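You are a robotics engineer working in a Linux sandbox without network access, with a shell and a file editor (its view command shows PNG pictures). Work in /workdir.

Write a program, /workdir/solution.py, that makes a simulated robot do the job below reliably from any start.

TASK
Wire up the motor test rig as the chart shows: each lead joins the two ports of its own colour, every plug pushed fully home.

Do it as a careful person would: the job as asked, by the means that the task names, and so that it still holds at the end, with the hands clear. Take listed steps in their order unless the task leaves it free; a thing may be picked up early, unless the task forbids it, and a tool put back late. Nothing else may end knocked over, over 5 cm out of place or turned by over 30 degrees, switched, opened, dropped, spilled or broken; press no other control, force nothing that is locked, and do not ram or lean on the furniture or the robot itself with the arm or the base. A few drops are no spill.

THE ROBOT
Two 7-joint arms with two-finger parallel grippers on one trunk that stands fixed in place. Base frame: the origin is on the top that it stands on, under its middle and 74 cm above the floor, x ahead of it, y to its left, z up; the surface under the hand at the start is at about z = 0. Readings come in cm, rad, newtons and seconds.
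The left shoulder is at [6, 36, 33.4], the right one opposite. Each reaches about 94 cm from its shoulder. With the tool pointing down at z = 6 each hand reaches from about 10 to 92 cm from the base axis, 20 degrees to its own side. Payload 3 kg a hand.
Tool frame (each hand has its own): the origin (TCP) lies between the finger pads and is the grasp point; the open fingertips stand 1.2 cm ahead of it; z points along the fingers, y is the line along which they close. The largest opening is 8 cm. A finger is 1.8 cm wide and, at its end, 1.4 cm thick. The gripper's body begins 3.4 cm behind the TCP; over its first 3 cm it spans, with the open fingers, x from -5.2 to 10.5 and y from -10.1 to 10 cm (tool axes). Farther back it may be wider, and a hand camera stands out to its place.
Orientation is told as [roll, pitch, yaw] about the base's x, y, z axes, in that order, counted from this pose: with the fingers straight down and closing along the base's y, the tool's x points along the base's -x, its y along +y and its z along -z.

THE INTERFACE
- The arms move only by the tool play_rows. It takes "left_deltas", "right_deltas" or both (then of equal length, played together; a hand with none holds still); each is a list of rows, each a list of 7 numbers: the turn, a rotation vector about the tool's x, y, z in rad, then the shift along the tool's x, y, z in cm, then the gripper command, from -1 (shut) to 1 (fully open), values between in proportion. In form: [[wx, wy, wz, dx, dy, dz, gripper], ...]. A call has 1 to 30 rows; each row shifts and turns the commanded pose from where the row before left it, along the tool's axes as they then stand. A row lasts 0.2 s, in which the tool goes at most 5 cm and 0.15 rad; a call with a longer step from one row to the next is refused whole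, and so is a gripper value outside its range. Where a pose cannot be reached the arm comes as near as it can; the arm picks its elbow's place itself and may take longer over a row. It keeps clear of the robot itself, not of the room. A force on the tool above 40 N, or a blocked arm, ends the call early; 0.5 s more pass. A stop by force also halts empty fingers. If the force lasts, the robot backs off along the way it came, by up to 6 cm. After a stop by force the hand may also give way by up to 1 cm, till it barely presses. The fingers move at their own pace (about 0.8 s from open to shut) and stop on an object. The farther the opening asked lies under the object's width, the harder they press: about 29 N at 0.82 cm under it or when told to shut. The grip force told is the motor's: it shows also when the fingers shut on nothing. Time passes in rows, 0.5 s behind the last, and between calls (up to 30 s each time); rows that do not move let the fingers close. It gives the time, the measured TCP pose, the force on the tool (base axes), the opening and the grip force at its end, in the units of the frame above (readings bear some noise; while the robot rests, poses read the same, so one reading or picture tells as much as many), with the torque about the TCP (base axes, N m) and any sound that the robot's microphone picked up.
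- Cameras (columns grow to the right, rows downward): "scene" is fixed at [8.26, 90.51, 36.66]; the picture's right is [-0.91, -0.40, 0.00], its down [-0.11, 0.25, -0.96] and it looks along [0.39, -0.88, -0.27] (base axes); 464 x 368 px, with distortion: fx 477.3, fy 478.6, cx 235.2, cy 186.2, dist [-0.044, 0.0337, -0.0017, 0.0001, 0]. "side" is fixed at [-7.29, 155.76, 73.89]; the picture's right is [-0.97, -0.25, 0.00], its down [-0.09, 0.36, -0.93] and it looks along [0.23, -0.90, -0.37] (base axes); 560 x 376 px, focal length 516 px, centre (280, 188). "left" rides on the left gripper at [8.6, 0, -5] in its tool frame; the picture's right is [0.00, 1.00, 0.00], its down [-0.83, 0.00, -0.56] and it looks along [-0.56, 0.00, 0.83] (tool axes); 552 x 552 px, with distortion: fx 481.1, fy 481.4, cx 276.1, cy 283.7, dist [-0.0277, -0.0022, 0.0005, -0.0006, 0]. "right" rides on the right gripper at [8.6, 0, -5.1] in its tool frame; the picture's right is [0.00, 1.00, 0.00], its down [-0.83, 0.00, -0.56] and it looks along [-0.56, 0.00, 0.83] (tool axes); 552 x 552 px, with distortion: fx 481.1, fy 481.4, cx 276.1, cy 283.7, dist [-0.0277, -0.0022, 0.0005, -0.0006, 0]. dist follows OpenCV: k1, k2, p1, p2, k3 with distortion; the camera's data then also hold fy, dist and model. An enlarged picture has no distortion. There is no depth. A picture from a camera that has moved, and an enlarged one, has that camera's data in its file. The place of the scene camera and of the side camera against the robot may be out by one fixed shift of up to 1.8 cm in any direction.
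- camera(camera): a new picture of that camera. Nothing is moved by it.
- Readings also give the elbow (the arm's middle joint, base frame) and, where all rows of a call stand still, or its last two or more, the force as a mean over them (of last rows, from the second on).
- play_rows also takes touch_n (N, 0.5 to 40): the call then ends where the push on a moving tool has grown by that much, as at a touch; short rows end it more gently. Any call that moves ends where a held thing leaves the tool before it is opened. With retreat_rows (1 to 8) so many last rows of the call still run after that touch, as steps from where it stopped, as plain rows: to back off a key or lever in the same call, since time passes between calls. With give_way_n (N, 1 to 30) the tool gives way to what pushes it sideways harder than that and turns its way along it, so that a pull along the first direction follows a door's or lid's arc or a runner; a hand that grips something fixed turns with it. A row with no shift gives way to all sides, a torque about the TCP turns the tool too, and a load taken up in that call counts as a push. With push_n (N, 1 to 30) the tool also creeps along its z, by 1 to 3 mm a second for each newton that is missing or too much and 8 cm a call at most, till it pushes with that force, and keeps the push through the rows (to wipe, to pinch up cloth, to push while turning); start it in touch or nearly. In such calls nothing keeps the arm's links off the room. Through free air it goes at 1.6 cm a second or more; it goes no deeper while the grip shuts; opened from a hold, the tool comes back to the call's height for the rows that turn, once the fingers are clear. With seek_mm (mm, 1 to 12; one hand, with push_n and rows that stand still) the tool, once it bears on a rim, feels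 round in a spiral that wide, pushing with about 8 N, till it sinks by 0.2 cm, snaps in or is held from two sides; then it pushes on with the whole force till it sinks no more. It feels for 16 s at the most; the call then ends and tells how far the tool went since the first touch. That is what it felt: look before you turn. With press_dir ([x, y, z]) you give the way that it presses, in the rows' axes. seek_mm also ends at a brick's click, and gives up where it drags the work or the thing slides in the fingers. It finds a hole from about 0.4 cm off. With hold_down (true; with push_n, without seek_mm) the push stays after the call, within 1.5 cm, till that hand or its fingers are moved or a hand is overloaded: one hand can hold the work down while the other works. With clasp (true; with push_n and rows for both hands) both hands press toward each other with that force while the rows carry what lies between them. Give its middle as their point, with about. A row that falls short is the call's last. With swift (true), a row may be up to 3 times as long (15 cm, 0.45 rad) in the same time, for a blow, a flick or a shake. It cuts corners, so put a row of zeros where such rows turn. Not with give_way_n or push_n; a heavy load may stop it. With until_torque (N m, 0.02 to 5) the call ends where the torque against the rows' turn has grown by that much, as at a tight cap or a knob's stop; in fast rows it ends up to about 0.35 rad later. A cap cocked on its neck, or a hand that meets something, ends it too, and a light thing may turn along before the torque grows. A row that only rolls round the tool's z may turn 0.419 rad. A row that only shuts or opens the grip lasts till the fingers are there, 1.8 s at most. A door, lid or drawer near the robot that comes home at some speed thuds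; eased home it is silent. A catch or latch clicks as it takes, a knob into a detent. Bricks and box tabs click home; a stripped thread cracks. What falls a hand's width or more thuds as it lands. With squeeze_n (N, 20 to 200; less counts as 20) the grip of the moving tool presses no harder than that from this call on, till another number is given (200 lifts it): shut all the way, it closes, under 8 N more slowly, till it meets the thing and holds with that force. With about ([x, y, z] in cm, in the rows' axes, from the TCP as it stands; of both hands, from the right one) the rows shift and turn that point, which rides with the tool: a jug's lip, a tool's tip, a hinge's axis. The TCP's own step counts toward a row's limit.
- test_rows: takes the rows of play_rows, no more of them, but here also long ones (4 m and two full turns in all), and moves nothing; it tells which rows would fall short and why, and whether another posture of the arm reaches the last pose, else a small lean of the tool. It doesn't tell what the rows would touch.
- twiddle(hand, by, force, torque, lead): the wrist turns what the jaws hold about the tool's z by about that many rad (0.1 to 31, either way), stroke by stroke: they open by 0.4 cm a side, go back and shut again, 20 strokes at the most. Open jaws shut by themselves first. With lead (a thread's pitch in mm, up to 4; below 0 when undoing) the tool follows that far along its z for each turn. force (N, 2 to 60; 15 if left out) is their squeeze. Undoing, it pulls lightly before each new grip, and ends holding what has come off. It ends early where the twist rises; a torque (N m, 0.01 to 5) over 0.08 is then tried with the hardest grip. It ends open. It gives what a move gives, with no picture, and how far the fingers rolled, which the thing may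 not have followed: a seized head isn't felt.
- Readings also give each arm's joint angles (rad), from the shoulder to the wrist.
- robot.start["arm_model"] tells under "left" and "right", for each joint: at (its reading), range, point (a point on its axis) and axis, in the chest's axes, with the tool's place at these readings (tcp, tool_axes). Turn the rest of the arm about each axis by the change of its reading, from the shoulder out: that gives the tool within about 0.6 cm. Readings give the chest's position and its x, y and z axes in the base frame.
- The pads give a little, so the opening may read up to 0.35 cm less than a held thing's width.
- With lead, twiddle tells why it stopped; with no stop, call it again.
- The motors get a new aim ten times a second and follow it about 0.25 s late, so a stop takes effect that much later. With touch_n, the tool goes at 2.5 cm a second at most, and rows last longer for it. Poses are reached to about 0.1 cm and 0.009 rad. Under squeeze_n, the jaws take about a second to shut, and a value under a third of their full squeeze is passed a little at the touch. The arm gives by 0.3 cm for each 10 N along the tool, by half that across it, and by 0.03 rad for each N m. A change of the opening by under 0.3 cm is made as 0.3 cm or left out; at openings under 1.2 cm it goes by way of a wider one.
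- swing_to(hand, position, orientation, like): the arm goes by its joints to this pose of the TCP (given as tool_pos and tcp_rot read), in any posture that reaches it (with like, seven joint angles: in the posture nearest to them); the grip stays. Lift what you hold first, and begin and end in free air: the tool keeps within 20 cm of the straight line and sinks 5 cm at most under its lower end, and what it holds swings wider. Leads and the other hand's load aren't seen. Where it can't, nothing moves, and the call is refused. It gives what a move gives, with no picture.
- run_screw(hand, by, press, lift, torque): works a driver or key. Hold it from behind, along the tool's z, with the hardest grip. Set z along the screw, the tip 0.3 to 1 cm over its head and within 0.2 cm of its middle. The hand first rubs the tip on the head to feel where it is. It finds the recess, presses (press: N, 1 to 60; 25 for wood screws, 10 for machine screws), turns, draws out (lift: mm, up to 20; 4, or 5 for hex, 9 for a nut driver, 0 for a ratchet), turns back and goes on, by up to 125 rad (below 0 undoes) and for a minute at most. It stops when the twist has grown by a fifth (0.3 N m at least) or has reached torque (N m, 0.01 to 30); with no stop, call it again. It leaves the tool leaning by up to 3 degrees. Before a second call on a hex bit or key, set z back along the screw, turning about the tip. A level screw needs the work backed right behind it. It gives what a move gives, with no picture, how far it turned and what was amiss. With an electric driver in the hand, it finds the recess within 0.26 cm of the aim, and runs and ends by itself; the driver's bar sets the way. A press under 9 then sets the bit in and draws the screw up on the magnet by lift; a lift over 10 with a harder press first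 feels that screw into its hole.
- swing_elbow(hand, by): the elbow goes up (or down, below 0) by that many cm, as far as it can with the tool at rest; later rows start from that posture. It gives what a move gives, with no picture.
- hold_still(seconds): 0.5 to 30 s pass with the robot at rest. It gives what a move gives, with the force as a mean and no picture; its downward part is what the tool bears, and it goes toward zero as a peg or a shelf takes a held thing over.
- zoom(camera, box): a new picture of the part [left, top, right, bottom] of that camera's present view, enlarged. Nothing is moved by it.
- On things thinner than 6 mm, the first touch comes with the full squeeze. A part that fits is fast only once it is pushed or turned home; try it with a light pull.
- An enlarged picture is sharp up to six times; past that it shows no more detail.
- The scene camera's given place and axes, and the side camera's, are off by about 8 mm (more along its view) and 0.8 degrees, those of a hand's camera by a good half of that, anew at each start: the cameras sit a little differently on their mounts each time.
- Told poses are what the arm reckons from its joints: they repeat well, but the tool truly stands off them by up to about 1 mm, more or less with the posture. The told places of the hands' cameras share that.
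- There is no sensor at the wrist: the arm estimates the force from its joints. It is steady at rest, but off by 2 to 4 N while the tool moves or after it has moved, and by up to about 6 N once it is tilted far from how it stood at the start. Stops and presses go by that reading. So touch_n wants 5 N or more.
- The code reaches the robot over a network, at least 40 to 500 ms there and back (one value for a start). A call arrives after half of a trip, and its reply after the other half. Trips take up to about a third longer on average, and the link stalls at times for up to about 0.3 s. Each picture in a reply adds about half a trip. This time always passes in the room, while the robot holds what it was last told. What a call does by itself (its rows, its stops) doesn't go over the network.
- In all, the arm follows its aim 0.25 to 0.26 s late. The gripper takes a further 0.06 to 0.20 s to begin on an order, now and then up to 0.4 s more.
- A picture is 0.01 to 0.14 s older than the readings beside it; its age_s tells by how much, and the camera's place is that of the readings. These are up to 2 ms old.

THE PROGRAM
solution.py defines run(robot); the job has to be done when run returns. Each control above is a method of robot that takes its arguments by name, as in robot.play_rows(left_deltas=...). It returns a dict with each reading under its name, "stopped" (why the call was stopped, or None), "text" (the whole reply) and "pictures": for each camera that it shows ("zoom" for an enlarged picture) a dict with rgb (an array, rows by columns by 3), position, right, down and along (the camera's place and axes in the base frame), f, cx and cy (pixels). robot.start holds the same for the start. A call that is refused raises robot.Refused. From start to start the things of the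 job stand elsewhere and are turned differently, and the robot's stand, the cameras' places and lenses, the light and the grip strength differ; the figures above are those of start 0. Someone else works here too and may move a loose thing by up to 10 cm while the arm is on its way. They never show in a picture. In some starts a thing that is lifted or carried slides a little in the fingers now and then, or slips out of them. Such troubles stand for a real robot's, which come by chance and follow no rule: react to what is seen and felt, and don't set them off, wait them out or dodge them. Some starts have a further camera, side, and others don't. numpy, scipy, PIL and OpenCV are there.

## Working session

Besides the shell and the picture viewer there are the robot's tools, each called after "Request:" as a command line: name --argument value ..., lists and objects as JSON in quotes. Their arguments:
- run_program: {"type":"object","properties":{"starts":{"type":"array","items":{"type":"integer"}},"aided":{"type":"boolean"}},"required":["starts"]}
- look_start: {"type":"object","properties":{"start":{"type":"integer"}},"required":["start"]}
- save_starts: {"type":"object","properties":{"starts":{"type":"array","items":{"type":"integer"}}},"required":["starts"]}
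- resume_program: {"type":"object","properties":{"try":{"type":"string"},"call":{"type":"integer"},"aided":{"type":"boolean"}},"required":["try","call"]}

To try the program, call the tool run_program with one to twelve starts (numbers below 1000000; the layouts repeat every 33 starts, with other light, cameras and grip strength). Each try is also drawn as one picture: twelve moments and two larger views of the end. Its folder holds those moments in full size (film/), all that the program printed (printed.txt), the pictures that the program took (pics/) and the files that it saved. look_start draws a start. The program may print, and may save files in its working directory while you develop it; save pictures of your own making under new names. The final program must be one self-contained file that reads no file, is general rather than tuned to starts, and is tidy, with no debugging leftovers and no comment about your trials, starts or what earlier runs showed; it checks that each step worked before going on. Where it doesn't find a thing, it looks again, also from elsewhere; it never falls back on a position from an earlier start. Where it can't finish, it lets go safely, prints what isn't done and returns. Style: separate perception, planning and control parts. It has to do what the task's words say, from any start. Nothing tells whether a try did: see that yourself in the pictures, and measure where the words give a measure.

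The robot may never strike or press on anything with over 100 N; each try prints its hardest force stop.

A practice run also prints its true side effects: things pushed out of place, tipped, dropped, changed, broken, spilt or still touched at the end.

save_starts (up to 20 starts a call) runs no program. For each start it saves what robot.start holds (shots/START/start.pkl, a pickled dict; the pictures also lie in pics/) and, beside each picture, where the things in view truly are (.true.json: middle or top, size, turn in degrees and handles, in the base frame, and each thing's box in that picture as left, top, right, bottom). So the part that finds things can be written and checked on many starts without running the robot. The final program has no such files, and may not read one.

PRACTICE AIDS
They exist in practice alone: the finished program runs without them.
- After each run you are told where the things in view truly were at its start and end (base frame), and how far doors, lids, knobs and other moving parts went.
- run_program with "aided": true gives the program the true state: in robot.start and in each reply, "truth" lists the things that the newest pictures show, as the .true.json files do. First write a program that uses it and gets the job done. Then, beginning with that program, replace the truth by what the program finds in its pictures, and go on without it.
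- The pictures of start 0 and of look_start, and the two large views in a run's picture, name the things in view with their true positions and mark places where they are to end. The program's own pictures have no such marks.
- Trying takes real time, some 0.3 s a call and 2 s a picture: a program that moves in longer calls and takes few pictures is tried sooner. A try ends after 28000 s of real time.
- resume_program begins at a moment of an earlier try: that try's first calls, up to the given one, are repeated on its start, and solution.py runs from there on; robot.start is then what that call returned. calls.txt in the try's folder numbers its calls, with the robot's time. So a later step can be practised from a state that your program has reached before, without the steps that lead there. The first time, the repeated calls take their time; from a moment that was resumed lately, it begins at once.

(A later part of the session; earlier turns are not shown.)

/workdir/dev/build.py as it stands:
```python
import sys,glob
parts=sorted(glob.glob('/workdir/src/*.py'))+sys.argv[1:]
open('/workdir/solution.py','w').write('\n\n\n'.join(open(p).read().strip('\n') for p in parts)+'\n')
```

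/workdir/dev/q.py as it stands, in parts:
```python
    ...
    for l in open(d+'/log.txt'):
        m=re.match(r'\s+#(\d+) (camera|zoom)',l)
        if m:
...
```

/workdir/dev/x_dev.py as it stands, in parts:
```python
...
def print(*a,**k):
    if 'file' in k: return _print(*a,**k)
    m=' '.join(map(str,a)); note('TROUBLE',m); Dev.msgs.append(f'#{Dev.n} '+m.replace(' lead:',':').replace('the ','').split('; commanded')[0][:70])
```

```bash
cd /workdir && cat dev/x_dev.py dev/x_t1.py dev/b.sh dev/l.sh; (time timeout 500 python3 dev/sim.py 0 2>&1 | tail -30 | cut -c1-200)
```

```text
import pickle,time,traceback,functools
np.set_printoptions(precision=2,suppress=True,linewidth=200)
class Dev:
    F=None; n=0; robot=None; fits=[]; job=None; truth=None; depth=0; quiet=False; states=[]
def note(*a): print(*a,file=Dev.F); Dev.F.flush()
class Spy:
    def __init__(s,r): s.r=r; s.start=r.start; s.Refused=r.Refused
    def __getattr__(s,name):
        def f(**k):
            Dev.n+=1
            try: r=getattr(s.r,name)(**k)
            except s.Refused as e: note(f'   #{Dev.n} {name} REFUSED',str(e)[:300]); raise
            if 'truth' in r and r['truth']: Dev.truth=r['truth']
            if 'stopped' in r and 'left_tool_pos' in r:
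                h=k.get('hand') or ('left' if 'left_deltas' in k else 'right')
                extra=[l for l in r['text'].splitlines() if l.startswith('heard') or 'short' in l or 'slid' in l]
                o={a:b for a,b in k.items() if a not in('hand','left_deltas','right_deltas','position','orientation','like','press_dir','about')}
                if not Dev.quiet or r['stopped']: note(f'   #{Dev.n} t{r["t"]:.0f} {name[:4]} {h[0]}',np.array(r[h+'_tool_pos']),np.round(np.array(r[h+'_tcp_rot'])/DEG).astype(int),'w',r[h+'_grip_width'],'F',np.array(r[h+'_ft_force']).round(0),o or '',(r['stopped'] or '').split('; the commanded')[0].split('hand): ')[-1],' '.join(extra)[:300])
            else: note(f'   #{Dev.n} {name}',k)
            return r
        return f
def brief(a):
    if isinstance(a,PlugShape): return a.colour
    if isinstance(a,Errand): return f'{a.shape.colour}>{a.port}'
    if isinstance(a,Load): return f'curl{a.curl}'
    if isinstance(a,(str,int,np.integer)): return str(a)
    return '.'
def trace(cls,name):
    f=getattr(cls,name)
    @functools.wraps(f)
    def g(self,*a,**k):
        note(f'> {name}',*map(brief,a),'cpu',round(time.process_time()))
        return f(self,*a,**k)
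    setattr(cls,name,g)
def pack(v):
    ok,b=cv2.imencode('.jpg',v.image.astype(np.uint8)[:,:,::-1],[cv2.IMWRITE_JPEG_QUALITY,97,cv2.IMWRITE_JPEG_SAMPLING_FACTOR,cv2.IMWRITE_JPEG_SAMPLING_FACTOR_444])
    return dict(jpg=b,pose=v.pose,focal=v.focal,centre=v.centre,dist=v.dist,**v.dev)
_vi=View.__init__
def _vinit(s,picture,mount=np.eye(4),balls=((),()),palette=None,*a,**k):
    _vi(s,picture,mount,balls,palette,*a,**k); s.dev=dict(balls=balls,palette=palette and dict(vars(palette)),n=Dev.n,truth=Dev.truth,tools=Dev.job and {h:(Dev.job.hands.pose(h),Dev.job.hands.width(h)) for h in HANDS})
View.__init__=_vinit
def logged(kind,views,shape,guess,pose,fit,**more):
    d=inverse(guess)@pose; c=apply(pose,(0,0,-shape.end/2))
    T=[t for t in (Dev.truth or []) if t['name']==shape.colour+' plug']
    t=min(T,key=lambda t:length(c-t['centre'])) if T else None
    held=kind in('hold','blade'); t=None if kind not in('rest','near') else t
    note('   fit',len(Dev.fits),kind,shape.colour,*(('tip',pose[:3,3],'tilt',np.round(pose[:2,2]/DEG),'abs',round((np.arctan2(pose[1,0],pose[0,0])/DEG+90)%180-90)) if held else (c,'slope',round(np.arcsin(pose[2,2])/DEG))),'moved',shape.centre(d)+shape.middle*UP,d[:2,2],'roll',round(np.arctan2(d[1,0],d[0,0])/DEG),'fit',np.round(fit,2),*(('| err',c-t['centre'],t['tilt']) if t and length(c-t['centre'])<4 else ()))
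    Dev.fits.append(dict(kind=kind,views=[pack(v) for v in views],colour=shape.colour,guess=guess,pose=pose,fits=fit,n=Dev.n,**more))
def caller(): return traceback.extract_stack()[-3].name
_fit,_track,_rest,_blade=fit_plug,track_plug,locate_resting_plug,track_blade
def fit_plug(views,doubts,shape,guess,spread,*a):
    r=_fit(views,doubts,shape,guess,spread,*a)
    if caller()=='pick_up': logged('near',views,shape,guess,*r)
    return r
def track_plug(view,doubt,shape,hold,spread):
    r=_track(view,doubt,shape,hold,spread); logged('over' if caller()=='hand_over' else 'hold',[view],shape,hold,*r); return r
def locate_resting_plug(views,shape,guess,room):
    r=_rest(views,shape,guess,room); logged('rest',views,shape,guess,*r); return r
def track_blade(V,shape,hold):
    r=_blade(V,shape,hold); logged('blade',V,shape,hold,*r); return r
_tap=Job.tap
def _ltap(s,hand,plug):
    Dev.quiet=True
    try: r=_tap(s,hand,plug)
    finally: Dev.quiet=False
    m=min((shifted(seated_pose(s.room.rig,p,PlugShape('white')),.92*UP) for p in (8,9)),key=lambda m:length((m-r)[:3,3])); d=inverse(m)@r; e=inverse(m)@plug
    note(f'   #{Dev.n} tap want',e[:2,3],'got',d[:3,3],'tw',round((np.arctan2(d[1,0],d[0,0])/DEG+90)%180-90),'F',np.round(s.hands.reading[hand+'_ft_force']),'snap'*s.hands.heard('snap')); return r
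Job.tap=_ltap
_ld=Job.lay_down
def _lld(s,hand,errand,ways):
    w=_ld(s,hand,errand,ways); c=w.pose[:3,:3]@s.loads[hand].curl; note('   curl',round(np.arctan2(c[1],c[0])/DEG)%360); return w
Job.lay_down=_lld
_up=Planner.useful_picks
def _lup(s,errand,plug,curl):
    r=_up(s,errand,plug,curl)
    if not r:
        note('   no useful pick; picks:',len(s.picks(errand.shape,plug)),'state',len(Dev.states))
        Dev.states.append(dict(colour=errand.shape.colour,port=errand.port,anchor_port=errand.anchor_port,plug=plug,curl=curl,room=pickle.dumps(vars(s.room)),seen=s.floor.seen.astype(np.float16),shares={k:v.astype(np.float16) for k,v in s.floor.shares.items()},mishaps=s.mishaps))
    return r
Planner.useful_picks=_lup
for _n in [n for n in vars(Job) if n not in('__init__','go','go_to_any','rest','look_at','wired','errand','grasp','hover','take_up','let_go','tap','look_from_side','go_over_port','ROUNDS','ATTEMPTS') and not n.startswith('__') and callable(getattr(Job,n)) and not isinstance(vars(Job)[n],staticmethod)]: trace(Job,_n)
def dev_run(robot,body):
    Dev.F=open('log.txt','w')
    try:
        Dev.job=Job(Spy(robot)); body(Dev.job)
    except Exception as e:
        traceback.print_exc(file=Dev.F); print('EXC',str(e)[:100])
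    pickle.dump((Dev.job.rigs,[pack(v) for v in getattr(Dev.job,'port_views',[])],dict(Dev.job.room.seated)),open('ports.pkl','wb'))
    pickle.dump(Dev.states,open('states.pkl','wb'))
    pickle.dump(Dev.fits,open('fits.pkl','wb')); Dev.F.close()

_print=print; Dev.msgs=[]
def print(*a,**k):
    if 'file' in k: return _print(*a,**k)
    m=' '.join(map(str,a)); note('TROUBLE',m); Dev.msgs.append(f'#{Dev.n} '+m.replace(' lead:',':').replace('the ','').split('; commanded')[0][:70])
def run(robot):
    def body(job):
        job.ROUNDS=1; job.ATTEMPTS=4; job.wire_up()
    dev_run(robot,body)
    _print(len(Dev.job.room.seated),'cpu',round(time.process_time()),' / '.join(Dev.msgs)[:900])
#!/bin/bash
cd /workdir; python3 dev/build.py dev/x_dev.py dev/${1:-x_t1}.py; python3 -c "import ast;ast.parse(open('solution.py').read())"
#!/bin/bash
# l.sh start [from-pattern] [n]
d=$(ls -dt /workdir/runs/*_start$1/ | head -1); echo $d; sed -n "/${2:-> connect}/,\$p" $d/log.txt | grep -v -e '^  File' -e '^    [ ~^a-zA-Z]' | cut -c1-${4:-200} | head -${3:-80}
0 12 31s wh220 or200 bl210 ye240 bl70 re190 | 
real	0m28.860s
user	0m31.048s
sys	0m0.213s
```

```bash
cd /workdir && dev/b.sh
```

```text
(no output)
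```

Request:
run_program --starts '[0,2,4,5,8,9]' --aided true

```text
start 0: the program ran to its end; ended at 1379 s after 817 calls; force stops 2, the hardest at 45 N; side effects: none; picture: runs/048_start0/film.png
truly, at the start (base frame, cm): red lead middle [49.9, 33.1, 0.3]; red plug middle [45.2, 26.7, 0.6], turned 162.0 degrees; red plug middle [49.3, 25.2, 0.6], turned 162.0 degrees; black lead middle [37.0, 29.1, 0.3]; black plug middle [32.7, 22.3, 0.6], turned 165.0 degrees; black plug middle [37.0, 21.1, 0.6], turned 166.0 degrees; blue lead middle [42.1, -22.8, 0.3]; yellow lead middle [35.1, -25.2, 0.3]; yellow plug middle [30.8, -18.5, 0.6], turned -162.0 degrees; yellow plug middle [35.0, -17.2, 0.6], turned -162.0 degrees; orange lead middle [27.0, -19.9, 0.3]; orange plug middle [20.6, -15.2, 0.6], turned -140.0 degrees; orange plug middle [24.0, -12.4, 0.6], turned -140.0 degrees; white lead middle [23.7, 34.5, 0.3]; white plug middle [21.5, 27.1, 0.6], turned -129.0 degrees; white plug middle [25.9, 27.1, 0.6], turned -163.0 degrees
truly, at the end (base frame, cm): red lead middle [31.4, 11.7, 8.9]; red plug middle [36.2, 6.9, 3.7], turned 13.0 degrees; red plug middle [29.2, 13.1, 4.0], turned 134.0 degrees; black lead middle [35.4, 9.8, 8.1]; black plug middle [39.8, 6.9, 3.7], turned -136.0 degrees; black plug middle [29.2, 15.5, 4.0], turned -15.0 degrees; blue lead middle [42.1, -2.6, 5.1]; blue plug middle [40.5, -5.6, 3.7], turned -29.0 degrees; blue plug middle [40.5, 0.3, 3.8], turned 91.0 degrees; yellow lead middle [34.1, -11.2, 5.7]; yellow plug middle [37.7, -5.6, 3.7], turned -2.0 degrees; yellow plug middle [34.8, -13.9, 0.6], turned -19.0 degrees; orange lead middle [37.8, -4.8, 3.8]; orange plug middle [34.9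, -5.6, 3.8], turned -109.0 degrees; orange plug middle [36.2, -0.5, 3.3], turned 52.0 degrees; white lead middle [30.3, 3.1, 4.8]
11 cpu 74 #130 white: left arm found no way back / #337 blue: right arm was stopped (stopped (right hand): force on tool passe / #362 blue: no plug can be taken where it lies / #441 yellow: no plug can be taken where it lies / #516 yellow: no plug can be taken where it lies / #547 yellow: plug did not snap in / #618 yellow: grasp missed

start 2: the program ran to its end; ended at 1818 s after 1046 calls; force stops 0; side effects: none; picture: runs/048_start2/film.png
truly, at the start (base frame, cm): red lead middle [49.3, 29.7, 0.3]; red plug middle [44.3, 23.5, 0.6], turned 159.0 degrees; red plug middle [48.4, 21.8, 0.6], turned 159.0 degrees; black lead middle [32.0, 28.4, 0.3]; black plug middle [32.6, 20.4, 0.6], turned -158.0 degrees; black plug middle [36.7, 21.9, 0.6], turned -158.0 degrees; blue lead middle [40.9, -22.2, 0.3]; blue plug middle [43.7, -14.7, 0.6], turned 177.0 degrees; yellow lead middle [31.9, -27.1, 0.3]; yellow plug middle [32.7, -19.2, 0.6], turned 160.0 degrees; yellow plug middle [36.8, -20.8, 0.6], turned 160.0 degrees; orange lead middle [8.2, -18.5, 0.3]; orange plug middle [11.0, -11.1, 0.6], turned 145.0 degrees; orange plug middle [14.5, -13.7, 0.6], turned 145.0 degrees; white lead middle [24.3, 33.9, 0.3]; white plug middle [20.3, 27.3, 0.6], turned -144.0 degrees
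truly, at the end (base frame, cm): red lead middle [34.5, 12.1, 7.0]; red plug middle [29.2, 13.1, 4.0], turned -101.0 degrees; red plug middle [36.2, 6.9, 3.7], turned -136.0 degrees; black lead middle [30.6, 9.7, 4.2]; black plug middle [32.4, 8.6, 2.2], turned -122.0 degrees; black plug middle [29.2, 15.5, 4.1], turned -12.0 degrees; blue lead middle [42.7, -1.7, 5.4]; blue plug middle [40.5, -5.6, 3.7], turned -48.0 degrees; blue plug middle [40.5, 0.3, 3.7], turned 149.0 degrees; yellow lead middle [40.9, -3.0, 8.2]; yellow plug middle [37.7, 0.3, 3.7], turned -122.0 degrees; yellow plug middle [37.7, -5.6, 3.7], turned 132.0 degrees; orange lead middle [33.4, -1.8, 5.6]; orange plug middle [34.9, 0.3, 3.7], turned 14.0 degrees; orange plug middle [34.9, -5.6, 3.7], turned 91.0 degrees; white lead middle [24.7, 5.9, 1.7]
9 cpu 76 #265 white: plug did not snap in / #283 white: no plug can be taken where it lies / #332 white: no plug can be taken where it lies / #441 white: plug sits badly in fingers / #503 orange: no plug can be taken where it lies / #833 black: plug did not snap in / #871 black: grasp missed / #873 left hand did not get there (out of reach) / #923 black: plug sits badly in fingers / #944 black: no plug can be taken where it lies

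start 4: the program ran to its end; ended at 1203 s after 673 calls; force stops 0; side effects: none; picture: runs/048_start4/film.png
truly, at the start (base frame, cm): red lead middle [39.4, 29.4, 0.3]; red plug middle [40.5, 21.6, 0.6], turned -153.0 degrees; red plug middle [44.6, 23.4, 0.6], turned -153.0 degrees; black lead middle [31.4, 32.9, 0.3]; black plug middle [29.5, 25.1, 0.6], turned -176.0 degrees; black plug middle [33.9, 25.3, 0.6], turned -175.0 degrees; blue lead middle [55.3, -20.6, 0.3]; blue plug middle [50.1, -14.4, 0.6], turned -154.0 degrees; blue plug middle [54.1, -12.6, 0.6], turned -154.0 degrees; yellow lead middle [39.1, -27.3, 0.3]; yellow plug middle [33.7, -21.5, 0.6], turned -152.0 degrees; yellow plug middle [37.6, -19.5, 0.6], turned -152.0 degrees; orange lead middle [22.4, -19.0, 0.3]; orange plug middle [18.3, -12.2, 0.6], turned -163.0 degrees; orange plug middle [22.6, -11.1, 0.6], turned -163.0 degrees; white lead middle [18.7, 20.8, 0.3]
truly, at the end (base frame, cm): red lead middle [33.4, 12.2, 10.2]; red plug middle [29.2, 13.1, 4.0], turned 167.0 degrees; red plug middle [36.2, 6.9, 3.7], turned 88.0 degrees; black lead middle [34.6, 10.9, 5.3]; black plug middle [29.2, 15.5, 4.0], turned -94.0 degrees; black plug middle [39.8, 6.9, 3.7], turned -1.0 degrees; blue lead middle [43.7, -1.3, 8.1]; blue plug middle [40.5, -5.6, 3.7], turned -30.0 degrees; blue plug middle [40.5, 0.3, 3.7], turned -179.0 degrees; yellow lead middle [39.7, -0.4, 8.4]; yellow plug middle [37.7, -5.6, 3.7], turned 20.0 degrees; yellow plug middle [37.7, 0.3, 3.7], turned 166.0 degrees; orange lead middle [37.9, -2.9, 5.1]; orange plug middle [34.9, -5.6, 3.7], turned -92.0 degrees; orange plug middle [34.9, 0.3, 3.7], turned 73.0 degrees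; white lead middle [30.0, 6.8, 4.8]
12 cpu 65 #522 black: plug did not snap in

start 5: the program ran to its end; ended at 1571 s after 810 calls; force stops 1, the hardest at 40 N; side effects: none; picture: runs/048_start5/film.png
truly, at the start (base frame, cm): red lead middle [40.8, 29.5, 0.3]; red plug middle [40.0, 21.6, 0.6], turned -167.0 degrees; red plug middle [44.4, 22.4, 0.6], turned -167.0 degrees; black lead middle [33.8, 30.1, 0.3]; black plug middle [31.2, 22.5, 0.6], turned 179.0 degrees; black plug middle [35.6, 22.3, 0.6], turned 180.0 degrees; blue lead middle [43.0, -29.9, 0.3]; blue plug middle [39.7, -22.6, 0.6], turned -169.0 degrees; blue plug middle [44.0, -22.0, 0.6], turned -170.0 degrees; yellow lead middle [22.6, -19.9, 0.3]; yellow plug middle [18.4, -12.9, 0.6], turned -174.0 degrees; yellow plug middle [22.8, -12.9, 0.6], turned -177.0 degrees; orange lead middle [20.5, -32.0, 0.3]; orange plug middle [20.1, -24.1, 0.6], turned 170.0 degrees; orange plug middle [24.4, -25.1, 0.6], turned -178.0 degrees; white lead middle [24.6, 18.2, 0.3]
truly, at the end (base frame, cm): red lead middle [33.3, 6.9, 10.5]; red plug middle [29.2, 8.1, 4.0], turned 103.0 degrees; red plug middle [36.2, 1.9, 3.7], turned 120.0 degrees; black lead middle [24.5, 9.0, 3.9]; black plug middle [24.3, 2.9, 0.6], turned 173.0 degrees; black plug middle [29.2, 10.5, 4.0], turned 164.0 degrees; blue lead middle [43.5, -6.4, 8.2]; blue plug middle [40.5, -10.6, 3.7], turned -3.0 degrees; blue plug middle [40.5, -4.7, 3.7], turned -148.0 degrees; yellow lead middle [36.3, -6.8, 6.6]; yellow plug middle [37.7, -10.6, 3.7], turned -8.0 degrees; yellow plug middle [37.7, -4.7, 3.7], turned 133.0 degrees; orange lead middle [33.8, -5.7, 8.1]; orange plug middle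 [34.9, -10.6, 3.7], turned 60.0 degrees; orange plug middle [34.9, -4.7, 3.7], turned -60.0 degrees; white lead middle [30.3, 1.5, 8.3]
11 cpu 67 #247 orange: no plug can be taken where it lies / #536 black: left hand did not get there (stopped in row 2 (left hand): arm  / #603 black: no plug can be taken where it lies / #634 black: plug did not snap in / #703 black: no plug can be taken where it lies

start 8: the program ran to its end; ended at 1523 s after 916 calls; force stops 3, the hardest at 40 N; side effects: none; picture: runs/048_start8/film.png
truly, at the start (base frame, cm): red lead middle [44.4, 34.8, 0.3]; red plug middle [40.0, 28.2, 0.6], turned 165.0 degrees; red plug middle [44.2, 26.8, 0.6], turned 165.0 degrees; black lead middle [32.8, 34.2, 0.3]; black plug middle [31.6, 26.3, 0.6], turned -171.0 degrees; black plug middle [36.0, 26.9, 0.6], turned -170.0 degrees; blue lead middle [50.8, -24.5, 0.3]; blue plug middle [48.4, -16.9, 0.6], turned -145.0 degrees; yellow lead middle [35.7, -29.1, 0.3]; yellow plug middle [31.1, -22.6, 0.6], turned -159.0 degrees; yellow plug middle [35.3, -21.1, 0.6], turned -159.0 degrees; orange lead middle [23.7, -19.5, 0.3]; orange plug middle [17.4, -14.5, 0.6], turned -142.0 degrees; orange plug middle [21.0, -12.0, 0.6], turned -143.0 degrees; white lead middle [25.6, 26.9, 0.3]; white plug middle [19.2, 22.5, 0.6], turned -169.0 degrees
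truly, at the end (base frame, cm): red lead middle [32.0, 9.3, 4.9]; red plug middle [29.2, 13.1, 4.0], turned 163.0 degrees; red plug middle [36.2, 6.9, 3.7], turned 136.0 degrees; black lead middle [36.2, 13.1, 7.5]; black plug middle [29.2, 15.5, 4.0], turned -104.0 degrees; black plug middle [39.8, 6.9, 3.7], turned 107.0 degrees; blue lead middle [41.9, -1.8, 8.5]; blue plug middle [40.5, -5.6, 3.7], turned -11.0 degrees; blue plug middle [40.5, 0.3, 3.7], turned 30.0 degrees; yellow lead middle [31.8, -6.6, 5.0]; yellow plug middle [37.7, -5.6, 3.7], turned 59.0 degrees; yellow plug middle [32.2, -8.5, 1.1], turned -53.0 degrees; orange lead middle [35.1, 0.1, 6.2]; orange plug middle [34.9, -5.6, 3.7], turned -77.0 degrees; orange plug middle [34.9, 0.3, 3.7], turned 178.0 degrees; white lead middle [28.9, 5.3, 9.0]
11 cpu 82 #334 orange: right arm found no way back / #361 orange: no plug can be taken where it lies / #603 yellow: plug did not snap in / #624 yellow: no plug can be taken where it lies / #639 yellow: plug sits badly in fingers / #642 left hand did not get there (out of reach) / #644 left hand did not get there (out of reach) / #702 yellow: no plug can be taken where it lies / #719 black: left hand did not get there (stopped in row 3 (left hand): forc

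start 9: the program ran to its end; ended at 1423 s after 864 calls; force stops 0; side effects: none; picture: runs/048_start9/film.png
truly, at the start (base frame, cm): red lead middle [45.2, 30.4, 0.3]; red plug middle [40.6, 24.0, 0.6], turned 163.0 degrees; red plug middle [44.7, 22.5, 0.6], turned 163.0 degrees; black lead middle [33.8, 32.9, 0.3]; black plug middle [30.5, 25.6, 0.6], turned 173.0 degrees; black plug middle [34.8, 25.0, 0.6], turned 174.0 degrees; blue lead middle [41.8, -29.0, 0.3]; blue plug middle [42.9, -21.6, 0.6], turned 156.0 degrees; blue plug middle [45.2, -21.8, 0.6], turned 171.0 degrees; yellow lead middle [34.9, -26.1, 0.3]; yellow plug middle [32.1, -18.3, 0.6], turned -170.0 degrees; yellow plug middle [36.6, -18.6, 0.6], turned -174.0 degrees; orange lead middle [20.7, -20.9, 0.3]; orange plug middle [16.7, -13.9, 0.6], turned -164.0 degrees; orange plug middle [21.0, -12.9, 0.6], turned -165.0 degrees; white lead middle [18.2, 20.9, 0.3]
truly, at the end (base frame, cm): red lead middle [33.7, 10.1, 5.2]; red plug middle [29.2, 13.1, 4.0], turned -141.0 degrees; red plug middle [36.2, 7.0, 4.0], turned 140.0 degrees; black lead middle [33.2, 9.3, 4.2]; black plug middle [39.8, 6.9, 3.8], turned -130.0 degrees; black plug middle [29.2, 15.5, 4.0], turned 40.0 degrees; blue lead middle [41.8, -29.0, 0.3]; blue plug middle [42.9, -21.5, 0.6], turned 155.0 degrees; blue plug middle [45.2, -21.8, 0.6], turned 171.0 degrees; yellow lead middle [37.3, -1.1, 5.9]; yellow plug middle [37.7, -5.6, 3.7], turned -31.0 degrees; yellow plug middle [37.7, 0.3, 3.7], turned -88.0 degrees; orange lead middle [37.3, -3.5, 5.8]; orange plug middle [34.9, -5.6, 3.7], turned -46.0 degrees; orange plug middle [34.9, 0.3, 3.7], turned 43.0 degrees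; white lead middle [29.8, 5.6, 5.1]
10 cpu 73 #277 orange: no plug can be taken where it lies / #304 orange: no plug can be taken where it lies / #331 orange: no plug can be taken where it lies / #406 blue: left hand did not get there (out of reach) / #407 left hand did not get there (out of reach) / #426 blue: right hand did not get there (out of reach) / #427 right hand did not get there (out of reach) / #447 blue: left hand did not get there (out of reach) / #448 left hand did not get there (out of reach) / #461 blue: no plug can be taken where it lies / #519 yellow: right hand did not get there (stopped in row 5 (right hand): h / #716 red: plug sits badly in fingers / #776 red: no plug can be taken where it lies
```

```bash
cd /workdir; sed -n '/#11[5-9] /,/#14[0-5] /p' runs/048_start0/log.txt | cut -c1-200 | head -50; echo ......; sed -n '/#32[0-9] /,/#345 /p' runs/048_start0/log.txt | cut -c1-200 | head -50
```

```text
   #115 zoom {'camera': 'left', 'box': [166, 147, 425, 407]}
   fit 7 near white [19.98 -4.34  0.6 ] slope -1 moved [-0.   -0.14  0.  ] [-0.01 -0.01] roll 0 fit [0.84] | err [-0.02 -0.04 -0.1 ] 87
   #116 t190 play l [18.4  -4.23  2.4 ] [  0   7 177] w 2.0 F [0. 2. 2.]   
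   #117 t191 play l [18.39 -4.2   1.4 ] [  0   8 177] w 2.0 F [ 1. -0.  2.]   
   #118 t192 play l [18.38 -4.2   1.41] [  0   8 177] w 1.06 F [1. 1. 2.]   
   #119 t194 play l [20.08 -1.81  9.74] [  0   8 177] w 1.06 F [ 0. -2.  1.]   
> hand_over left white>8 cpu 16
   #120 t197 swin l [22.32 -1.23 12.64] [  7  32 169] w 1.06 F [-1.  0. -0.]   
   #121 t199 swin l [23.58 -0.71 14.23] [ 13  47 165] w 1.06 F [-1.  0. -1.]   
   #122 t200 play r [ 36.98 -36.99  44.03] [ 0  0 90] w 4.0 F [ 3.  2. -1.]   
   #123 t202 swin r [ 37.59 -14.24  29.64] [31  9 48] w 4.0 F [ 0.  0. -2.]   
   #124 t204 swin r [29.64 -2.71 18.78] [26 43 19] w 4.0 F [ 2. -1. -2.]   
   #125 zoom {'camera': 'right', 'box': [155, 192, 386, 422]}
   fit 8 over white [ 1.51 -0.    0.87] slope -7 moved [ 0.09  0.12 -0.01] [-0.    0.01] roll 0 fit 0.59
   #126 t205 play r [26.57 -1.92 16.15] [26 43 19] w 4.0 F [ 2. -1. -1.]   
   #127 t206 play r [25.97 -1.6  15.55] [26 43 19] w 4.0 F [ 2. -0. -2.]   
   #128 t208 play r [25.98 -1.61 15.55] [26 43 19] w 1.06 F [ 2. -0. -2.]   
   #129 t209 play l [23.55 -0.76 14.24] [ 13  48 165] w 3.04 F [-1.  1. -1.]   
   #130 t210 play l [20.43  1.27 17.53] [ 13  48 165] w 3.04 F [ 1.  0. -0.]   
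TROUBLE white lead: the left arm found no way back
> recover cpu 22
> set_down left cpu 22
   #131 t217 play l [18.9   2.13 19.06] [ 13  48 165] w 3.04 F [ 2.  3. -1.]   
   #132 t218 play l [18.91  2.12 19.05] [ 13  48 165] w 6.05 F [ 2.  3. -1.]   
   #133 t221 play l [15.09  4.62 22.98] [ 13  48 165] w 6.05 F [ 2.  1. -0.]   
   #134 t224 swin l [15.75  0.66 54.22] [  85   49 -133] w 6.05 F [ 1.  2. -2.]   
   #135 t227 swin l [37.02 37.02 44.03] [  0   0 -90] w 6.05 F [ 1. -1.  1.]   
> set_down right cpu 23
   #136 t228 play r [26.12 -0.57 15.5 ] [26 43 19] w 1.06 F [ 2. -1. -3.]   
   #137 t230 swin r [25.17  1.12 10.89] [ 23   1 107] w 1.06 F [ 1. -2. -1.]   
   #138 t232 swin r [19.54  9.72 10.98] [   0    0 -150] w 1.06 F [ 3. -0. -1.]   
   #139 t234 play r [17.35 11.52  3.95] [   0    0 -150] w 1.06 F [ 4. -3.  2.]   
   #140 t235 play r [17.25 11.58  4.01] [   0    0 -150] w 1.73 F [ 2. -2.  0.]   
......
   #320 t531 play r [ 39.92 -19.3   26.73] [  7  52 -51] w 4.0 F [ 2. -0. -2.]   
   #321 t532 play r [ 39.49 -18.6   26.07] [  8  51 -50] w 4.0 F [ 1. -1. -3.]   
   #322 t534 play r [ 39.52 -18.61  26.06] [  8  52 -50] w 1.08 F [ 2. -1. -3.]   
   #323 t534 play l [ 38.28 -16.06  24.64] [-25 -36 -59] w 3.04 F [1. 1. 1.]   
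   #324 t536 play l [ 38.69 -12.7   28.4 ] [-25 -36 -59] w 3.04 F [ 2. -1. -0.]   
   #325 t538 swin l [36.96 37.01 44.  ] [  0   0 -90] w 3.04 F [ 2. -1.  0.]   
> measure_hold right cpu 37
   #326 zoom {'camera': 'right', 'box': [168, 294, 375, 502]}
   fit 26 hold blue tip [0.12 0.07 4.32] tilt [3. 0.] abs 0 moved [ 0.    0.06 -0.  ] [0.04 0.  ] roll 0 fit 0.88
> plug_in right blue>0 cpu 37
> lay_down right blue>0 . cpu 37
   #327 t540 swin r [ 30.81 -15.03  25.35] [38 12 41] w 1.08 F [ 3. -0. -2.]   
   #328 t543 swin r [ 24.8  -15.07  24.25] [ 24 -13 112] w 1.08 F [ 2.  1. -1.]   
   #329 t544 swin r [ 22.31 -16.06  23.59] [ 15 -17 162] w 1.08 F [ 2. -0. -1.]   
   #330 t549 play r [40.46 -5.62 10.6 ] [  0  -2 165] w 1.08 F [ 2. -0.  0.]   
   curl 209
> push_pin_home right blue>0 . cpu 37
   #331 t551 play r [40.46 -5.54  7.39] [  0  -3 165] w 1.08 F [ 3. -1.  0.]   
   #332 t556 play r [40.66 -5.51  5.34] [  1  -2 165] w 1.03 F [1. 1. 2.] {'push_n': 30, 'seek_mm': 4} it sank and bears again, or is held from two sides heard: snap
   #333 t557 play r [40.68 -5.35  5.47] [  1  -2 165] w 1.68 F [1. 4. 2.]   
   #334 t558 play r [40.78 -5.46  7.57] [  1  -2 165] w 1.73 F [ 1. -0. -1.]   
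   #335 t560 play r [40.76 -5.47  7.59] [  1  -2 165] w 5.93 F [ 1. -0. -1.]   
   #336 t561 play r [40.75 -5.46 13.39] [  1  -3 165] w 5.93 F [-3. -0. -6.]   
   #337 t562 swin r [40.97 -8.3  14.44] [  5  -3 162] w 5.98 F [ -8.   6. -11.]  the force on the tool passed its limit at 45 N (the readings are from after the stop) 
TROUBLE blue lead: the right arm was stopped (stopped (right hand): the force on the tool passed its limit at 45 N (the readings are from after the stop); the commanded pose is now the measured one)
> recover cpu 37
> set_down left cpu 37
> set_down right cpu 37
   #338 t564 swin r [ 36.97 -37.05  44.03] [ 0  0 90] w 5.96 F [ 3.  2. -1.]   heard: pop
> check_ports cpu 37
   #339 t567 swin l [33.54 13.92 26.38] [  0   0 -59] w 3.04 F [2. 2. 1.]   
   #340 t568 swin l [29.2  10.26 22.02] [  0   0 -50] w 3.04 F [ 1. -0.  2.]   
   #341 t569 play l [29.2  10.26 22.02] [  0   0 -50] w 7.96 F [ 1. -0.  2.]   
   #342 camera {'camera': 'left'}
   #343 zoom {'camera': 'left', 'box': [164, 260, 370, 466]}
   #344 zoom {'camera': 'left', 'box': [211, 90, 466, 344]}
   #345 t572 swin l [35.43 11.9  22.08] [   0    0 -100] w 7.96 F [ 0. -1. -0.]   
```

View /workdir/runs/048_start4/film.png

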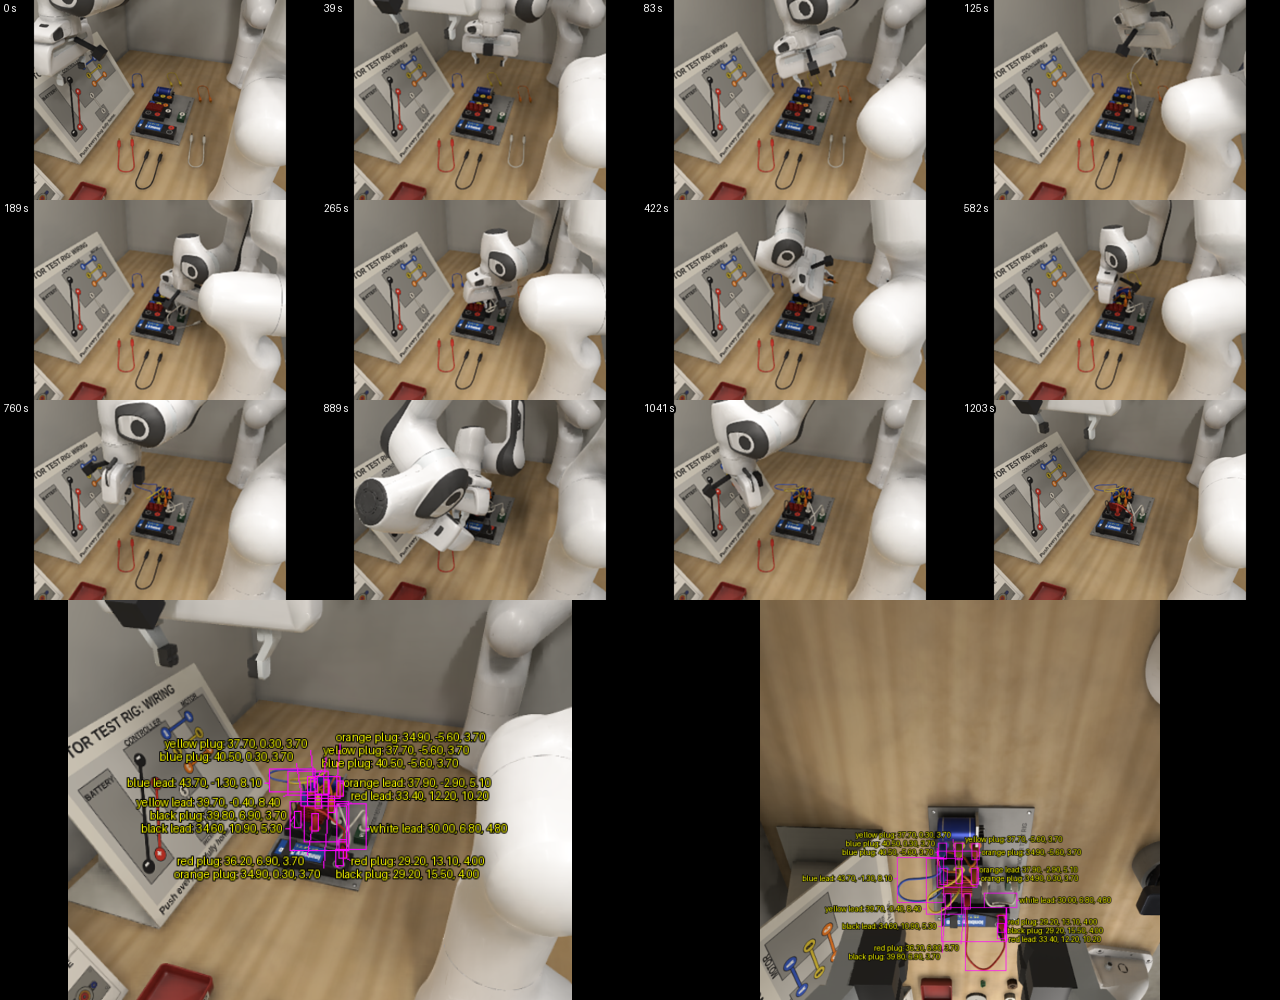

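```bash
cd /workdir && cat > dev/t.py <<'E'
#!/usr/bin/env python3
# t.py RUN call [before] [after] : log lines around a call
import sys,re
run,call=sys.argv[1],int(sys.argv[2]); b=int(sys.argv[3]) if len(sys.argv)>3 else 15; a=int(sys.argv[4]) if len(sys.argv)>4 else 2
on=False
for l in open(f'/workdir/runs/{run}/log.txt'):
    m=re.match(r'\s+#(\d+) ',l)
    if m:
        n=int(m.group(1)); on=call-b<=n<=call+a
    if on:
        l=re.sub(r' cpu \d+','',l.rstrip()); l=l.replace("{'push_n': 30, 'seek_mm': 4}",'PRESS').replace('it sank and bears again, or is held from two sides','sank').replace('(the readings are from after the stop)','')
        l=re.sub(r"\{'camera': '(\w)\w+'.*",r'\1',l); l=re.sub(r'\s+',' ',l).replace('[ ','[')
        print(l[:170])
E
chmod +x dev/t.py; dev/t.py 048_start4 522 32 3; echo; dev/t.py 048_start2 833 32 3
```

```text
 #490 t879 swin r [46.89 7.46 19.3 ] [-11 15 -152] w 3.97 F [0. 1. -2.]
 #491 t880 swin r [37.08 20.2 15.82] [-21 27 -130] w 3.97 F [-1. 0. -2.]
 #492 zoom r
 fit 42 over black [1.3 0.01 1.13] slope 2 moved [-0.06 -0. -0.08] [-0.03 -0.02] roll 0 fit 0.76
 #493 t882 play r [37.13 22.4 12.44] [-21 25 -130] w 3.97 F [-0. 2. -0.]
 #494 t884 play r [37.02 22.97 11.69] [-21 25 -129] w 3.97 F [0. 0. 1.]
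 #495 t885 play r [37.04 22.96 11.69] [-21 25 -129] w 1.08 F [0. 0. 1.]
 #496 t886 play l [37.11 25.31 10.05] [3 56 90] w 2.98 F [2. -2. 1.]
 #497 t887 play l [37.36 29.46 12.94] [3 56 90] w 2.98 F [3. -1. -0.]
 #498 t889 swin l [36.64 31.44 19.29] [-25 43 50] w 2.98 F [2. -0. -0.]
 #499 t891 swin l [36.15 35.56 35.36] [-22 -4 -30] w 2.98 F [1. -1. -0.]
 #500 t893 swin l [37.01 36.97 44.05] [0 0 -90] w 2.98 F [-0. 0. -0.]
> measure_hold right
 #501 zoom r
 fit 43 hold black tip [0.16 -0.01 3.59] tilt [4. 0.] abs 0 moved [-0.03 -0.01 -0.15] [0.07 0. ] roll 0 fit 0.9
> plug_in right black>6
 #502 t895 swin r [40.13 7.29 9.79] [0 -4 -120] w 1.08 F [-0. 3. 0.]
> push_pin_home right black>6 .
 #503 t900 play r [39.9 7.18 6.68] [0 -4 -120] w 1.08 F [2. 0. -0.]
 #504 t904 play r [39.96 7.21 5.27] [0 -4 -120] w 1.04 F [-2. -0. 3.] PRESS sank
 #505 t906 play r [39.94 7.08 9.81] [0 -4 -120] w 1.04 F [-0. -0. -2.]
> measure_hold right
 #506 zoom r
 fit 44 hold black tip [-0.12 -0.04 3.32] tilt [2. 0.] abs 0 moved [-0.18 -0.04 -0.29] [-0.03 0. ] roll 0 fit 0.79
 #507 t911 play r [40.05 7.2 6.34] [0 -2 -120] w 1.04 F [1. 3. -1.]
 #508 t914 play r [39.91 7.13 5.05] [0 -2 -120] w 1.04 F [-1. -1. 4.] PRESS sank
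 #509 t916 play r [40.02 7.18 9.53] [0 -3 -120] w 1.04 F [0. 3. -2.]
> measure_hold right
 #510 zoom r
 fit 45 hold black tip [-0.12 -0.08 3.28] tilt [2. 0.] abs 0 moved [0.01 -0.08 -0.04] [-0. 0.] roll 0 fit 0.83
 #511 t921 play r [40. 7.19 6.34] [0 -2 -120] w 1.04 F [0. 1. 0.]
 #512 t924 play r [39.91 7.13 4.98] [0 -2 -120] w 1.04 F [1. 1. 3.] PRESS sank
 #513 t926 play r [40.04 7.17 9.52] [0 -3 -120] w 1.04 F [-1. 1. -2.]
> measure_hold right
 #514 zoom r
 fit 46 hold black tip [-0.09 -0.07 3.3 ] tilt [2. 0.] abs 0 moved [0.04 -0.08 0.02] [-0. 0.] roll 0 fit 0.81
 #515 t931 play r [39.97 7.19 6.3 ] [0 -2 -121] w 1.04 F [-0. 3. -2.]
 #516 t935 play r [39.87 7.12 4.97] [1 -2 -121] w 1.04 F [-2. -0. 4.] PRESS sank
 #517 t936 play r [39.96 7.17 9.55] [0 -2 -120] w 1.04 F [-1. 2. -1.]
> measure_hold right
 #518 zoom r
 fit 47 hold black tip [0.19 -0.06 3.21] tilt [7. -0.] abs 0 moved [0.06 -0.06 -0.06] [0.08 -0. ] roll 0 fit 0.8
 #519 t939 play r [40.01 7.07 6.22] [0 -7 -120] w 1.04 F [1. 3. 0.]
 #520 t942 play r [40.02 7.29 5.25] [0 -7 -120] w 1.04 F [-4. 1. 1.] PRESS sank
 #521 t944 play r [40.01 7.11 9.42] [0 -7 -120] w 1.04 F [0. 3. -2.]
> measure_hold right
 #522 zoom r
 fit 48 hold black tip [0.34 -0.04 3.13] tilt [9. -0.] abs 0 moved [0.05 -0.04 -0.07] [0.04 -0. ] roll 0 fit 0.79
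TROUBLE black lead: the plug did not snap in
> recover
> set_down left
> set_down right
 #523 t946 play r [37.99 8.81 9.49] [0 -7 -120] w 1.04 F [-0. 1. 0.]
 #524 t948 swin r [30.98 25.5 10.8 ] [0 0 -120] w 1.04 F [0. 2. -2.]
 #525 t950 play r [31.47 28.47 3.84] [1 0 -120] w 1.04 F [-0. 0. 1.]

 #801 t1383 play r [37. -37.01 43.97] [0 0 90] w 4.01 F [-0. 0. -1.]
 #802 t1385 swin r [44.27 0.85 31.12] [29 -51 78] w 4.01 F [-1. 1. 0.]
 #803 t1387 swin r [38.93 15.58 15.35] [60 -45 39] w 4.01 F [0. 1. -1.]
 #804 zoom r
 fit 67 over black [-1.17 0.01 1.14] slope -2 moved [-0.09 0. 0.02] [0.04 0. ] roll 0 fit 0.65
 #805 t1389 play r [37.85 19.11 13.85] [61 -46 36] w 4.01 F [-2. 1. -1.]
 #806 t1390 play r [37.61 20.03 13.55] [62 -47 35] w 4.01 F [-3. 1. -1.]
 #807 t1392 play r [37.66 20.01 13.53] [62 -47 35] w 1.04 F [-2. 1. -1.]
 #808 t1393 play l [37.58 22.86 13.46] [-41 -21 -74] w 2.99 F [-0. 0. -1.]
 #809 t1394 play l [40.39 25.06 16.93] [-41 -21 -74] w 2.99 F [-2. -0. -2.]
 #810 t1396 swin l [37.01 37.03 43.97] [0 0 -90] w 2.99 F [-0. 0. -0.]
> measure_hold right
 #811 zoom r
 fit 68 hold black tip [0.09 -0.06 3.64] tilt [2. -0.] abs 0 moved [0.01 -0.05 -0.11] [0.03 -0. ] roll 0 fit 0.86
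> plug_in right black>6
 #812 t1400 swin r [38.79 13.62 11.77] [-9 -32 156] w 1.04 F [-2. 2. -1.]
 #813 t1402 swin r [39.83 7.13 9.85] [0 -2 -120] w 1.04 F [-4. 4. 0.]
> push_pin_home right black>6 .
 #814 t1407 play r [40.16 6.86 6.71] [0 -2 -121] w 1.04 F [-1. -0. 0.]
 #815 t1412 play r [39.84 6.94 5.13] [1 -1 -121] w 1.04 F [-2. -1. 4.] PRESS sank
 #816 t1414 play r [39.93 6.92 9.79] [0 -2 -120] w 1.04 F [-2. -0. -1.]
> measure_hold right
 #817 zoom r
 fit 69 hold black tip [0.05 0. 3.61] tilt [2. 0.] abs 0 moved [-0.06 -0.01 -0.03] [0.01 0. ] roll 0 fit 0.86
 #818 t1419 play r [39.98 7. 6.63] [0 -2 -120] w 1.04 F [-2. 2. -0.]
 #819 t1423 play r [39.89 6.98 5.28] [0 -2 -120] w 1.04 F [-3. -1. 4.] PRESS sank
 #820 t1425 play r [39.98 6.99 9.75] [0 -2 -120] w 1.04 F [-0. 1. -2.]
> measure_hold right
 #821 zoom r
 fit 70 hold black tip [0.05 -0.01 3.57] tilt [3. 0.] abs 0 moved [-0.03 -0.02 -0.04] [0.01 0. ] roll 0 fit 0.87
 #822 t1430 play r [40. 7.01 6.67] [0 -3 -121] w 1.04 F [-3. 2. 0.]
 #823 t1434 play r [39.91 6.98 5.32] [0 -3 -121] w 1.04 F [-4. -0. 3.] PRESS sank
 #824 t1436 play r [40.02 7.08 9.71] [0 -3 -121] w 1.04 F [-2. 1. 1.]
> measure_hold right
 #825 zoom r
 fit 71 hold black tip [0.02 0.03 3.56] tilt [3. 0.] abs 0 moved [-0.03 0.03 -0. ] [0. 0.] roll 0 fit 0.86
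 #826 t1440 play r [39.95 6.98 6.65] [0 -3 -120] w 1.04 F [-3. 2. 1.]
 #827 t1447 play r [39.84 6.97 4.99] [2 -3 -120] w 1.04 F [-2. 2. 3.] PRESS sank
 #828 t1448 play r [39.95 6.99 9.75] [0 -3 -120] w 1.04 F [-1. -1. 0.]
> measure_hold right
 #829 zoom r
 fit 72 hold black tip [0.09 0.01 3.58] tilt [4. -0.] abs 0 moved [0.02 0.02 0.02] [0.02 -0. ] roll 0 fit 0.87
 #830 t1450 play r [40.02 7.1 6.63] [0 -4 -121] w 1.04 F [-2. 0. 2.]
 #831 t1456 play r [39.81 6.94 5.01] [1 -4 -121] w 1.04 F [0. 1. 3.] PRESS sank
 #832 t1458 play r [40.03 7.03 9.72] [0 -4 -120] w 1.04 F [-0. 0. -1.]
> measure_hold right
 #833 zoom r
 fit 73 hold black tip [0.22 -0.02 3.53] tilt [7. 0.] abs 0 moved [0.01 -0.03 -0.04] [0.05 0. ] roll 0 fit 0.87
TROUBLE black lead: the plug did not snap in
> recover
> set_down left
> set_down right
 #834 t1460 play r [38.06 8.68 9.81] [0 -4 -120] w 1.04 F [1. -0. 1.]
 #835 t1462 swin r [19.51 13.84 11.24] [0 0 -90] w 1.04 F [0. -1. 1.]
 #836 t1465 play r [16.42 13.3 4.22] [0 0 -90] w 1.04 F [-1. 0. 1.]
```

```bash
cd /workdir && cat dev/q.py; python3 dev/q.py 048_start4:506,510,514,518 048_start2:817,821,825,829
```

```text
exec(open('/workdir/dev/env.py').read())
import re,os
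ims=[]
for a in sys.argv[1:]:
    x,_,ns=a.partition(':'); ns=[int(n) for n in ns.split(',')]
    d=rundir(x); P=sorted(glob.glob(d+'/pics/*.png')); k=len([p for p in P if os.path.basename(p).startswith('000_')])-1
    for l in open(d+'/log.txt'):
        m=re.match(r'\s+#(\d+) (camera|zoom)',l)
        if m:
            k+=1
            if int(m[1]) in ns: im=cv2.imread(P[k])[:,:,::-1].copy(); cv2.putText(im,f'{x} #{m[1]}',(5,25),0,.8,(255,255,255),2); ims.append(im)
save(ims,min(4,len(ims)),scale=.62)
```

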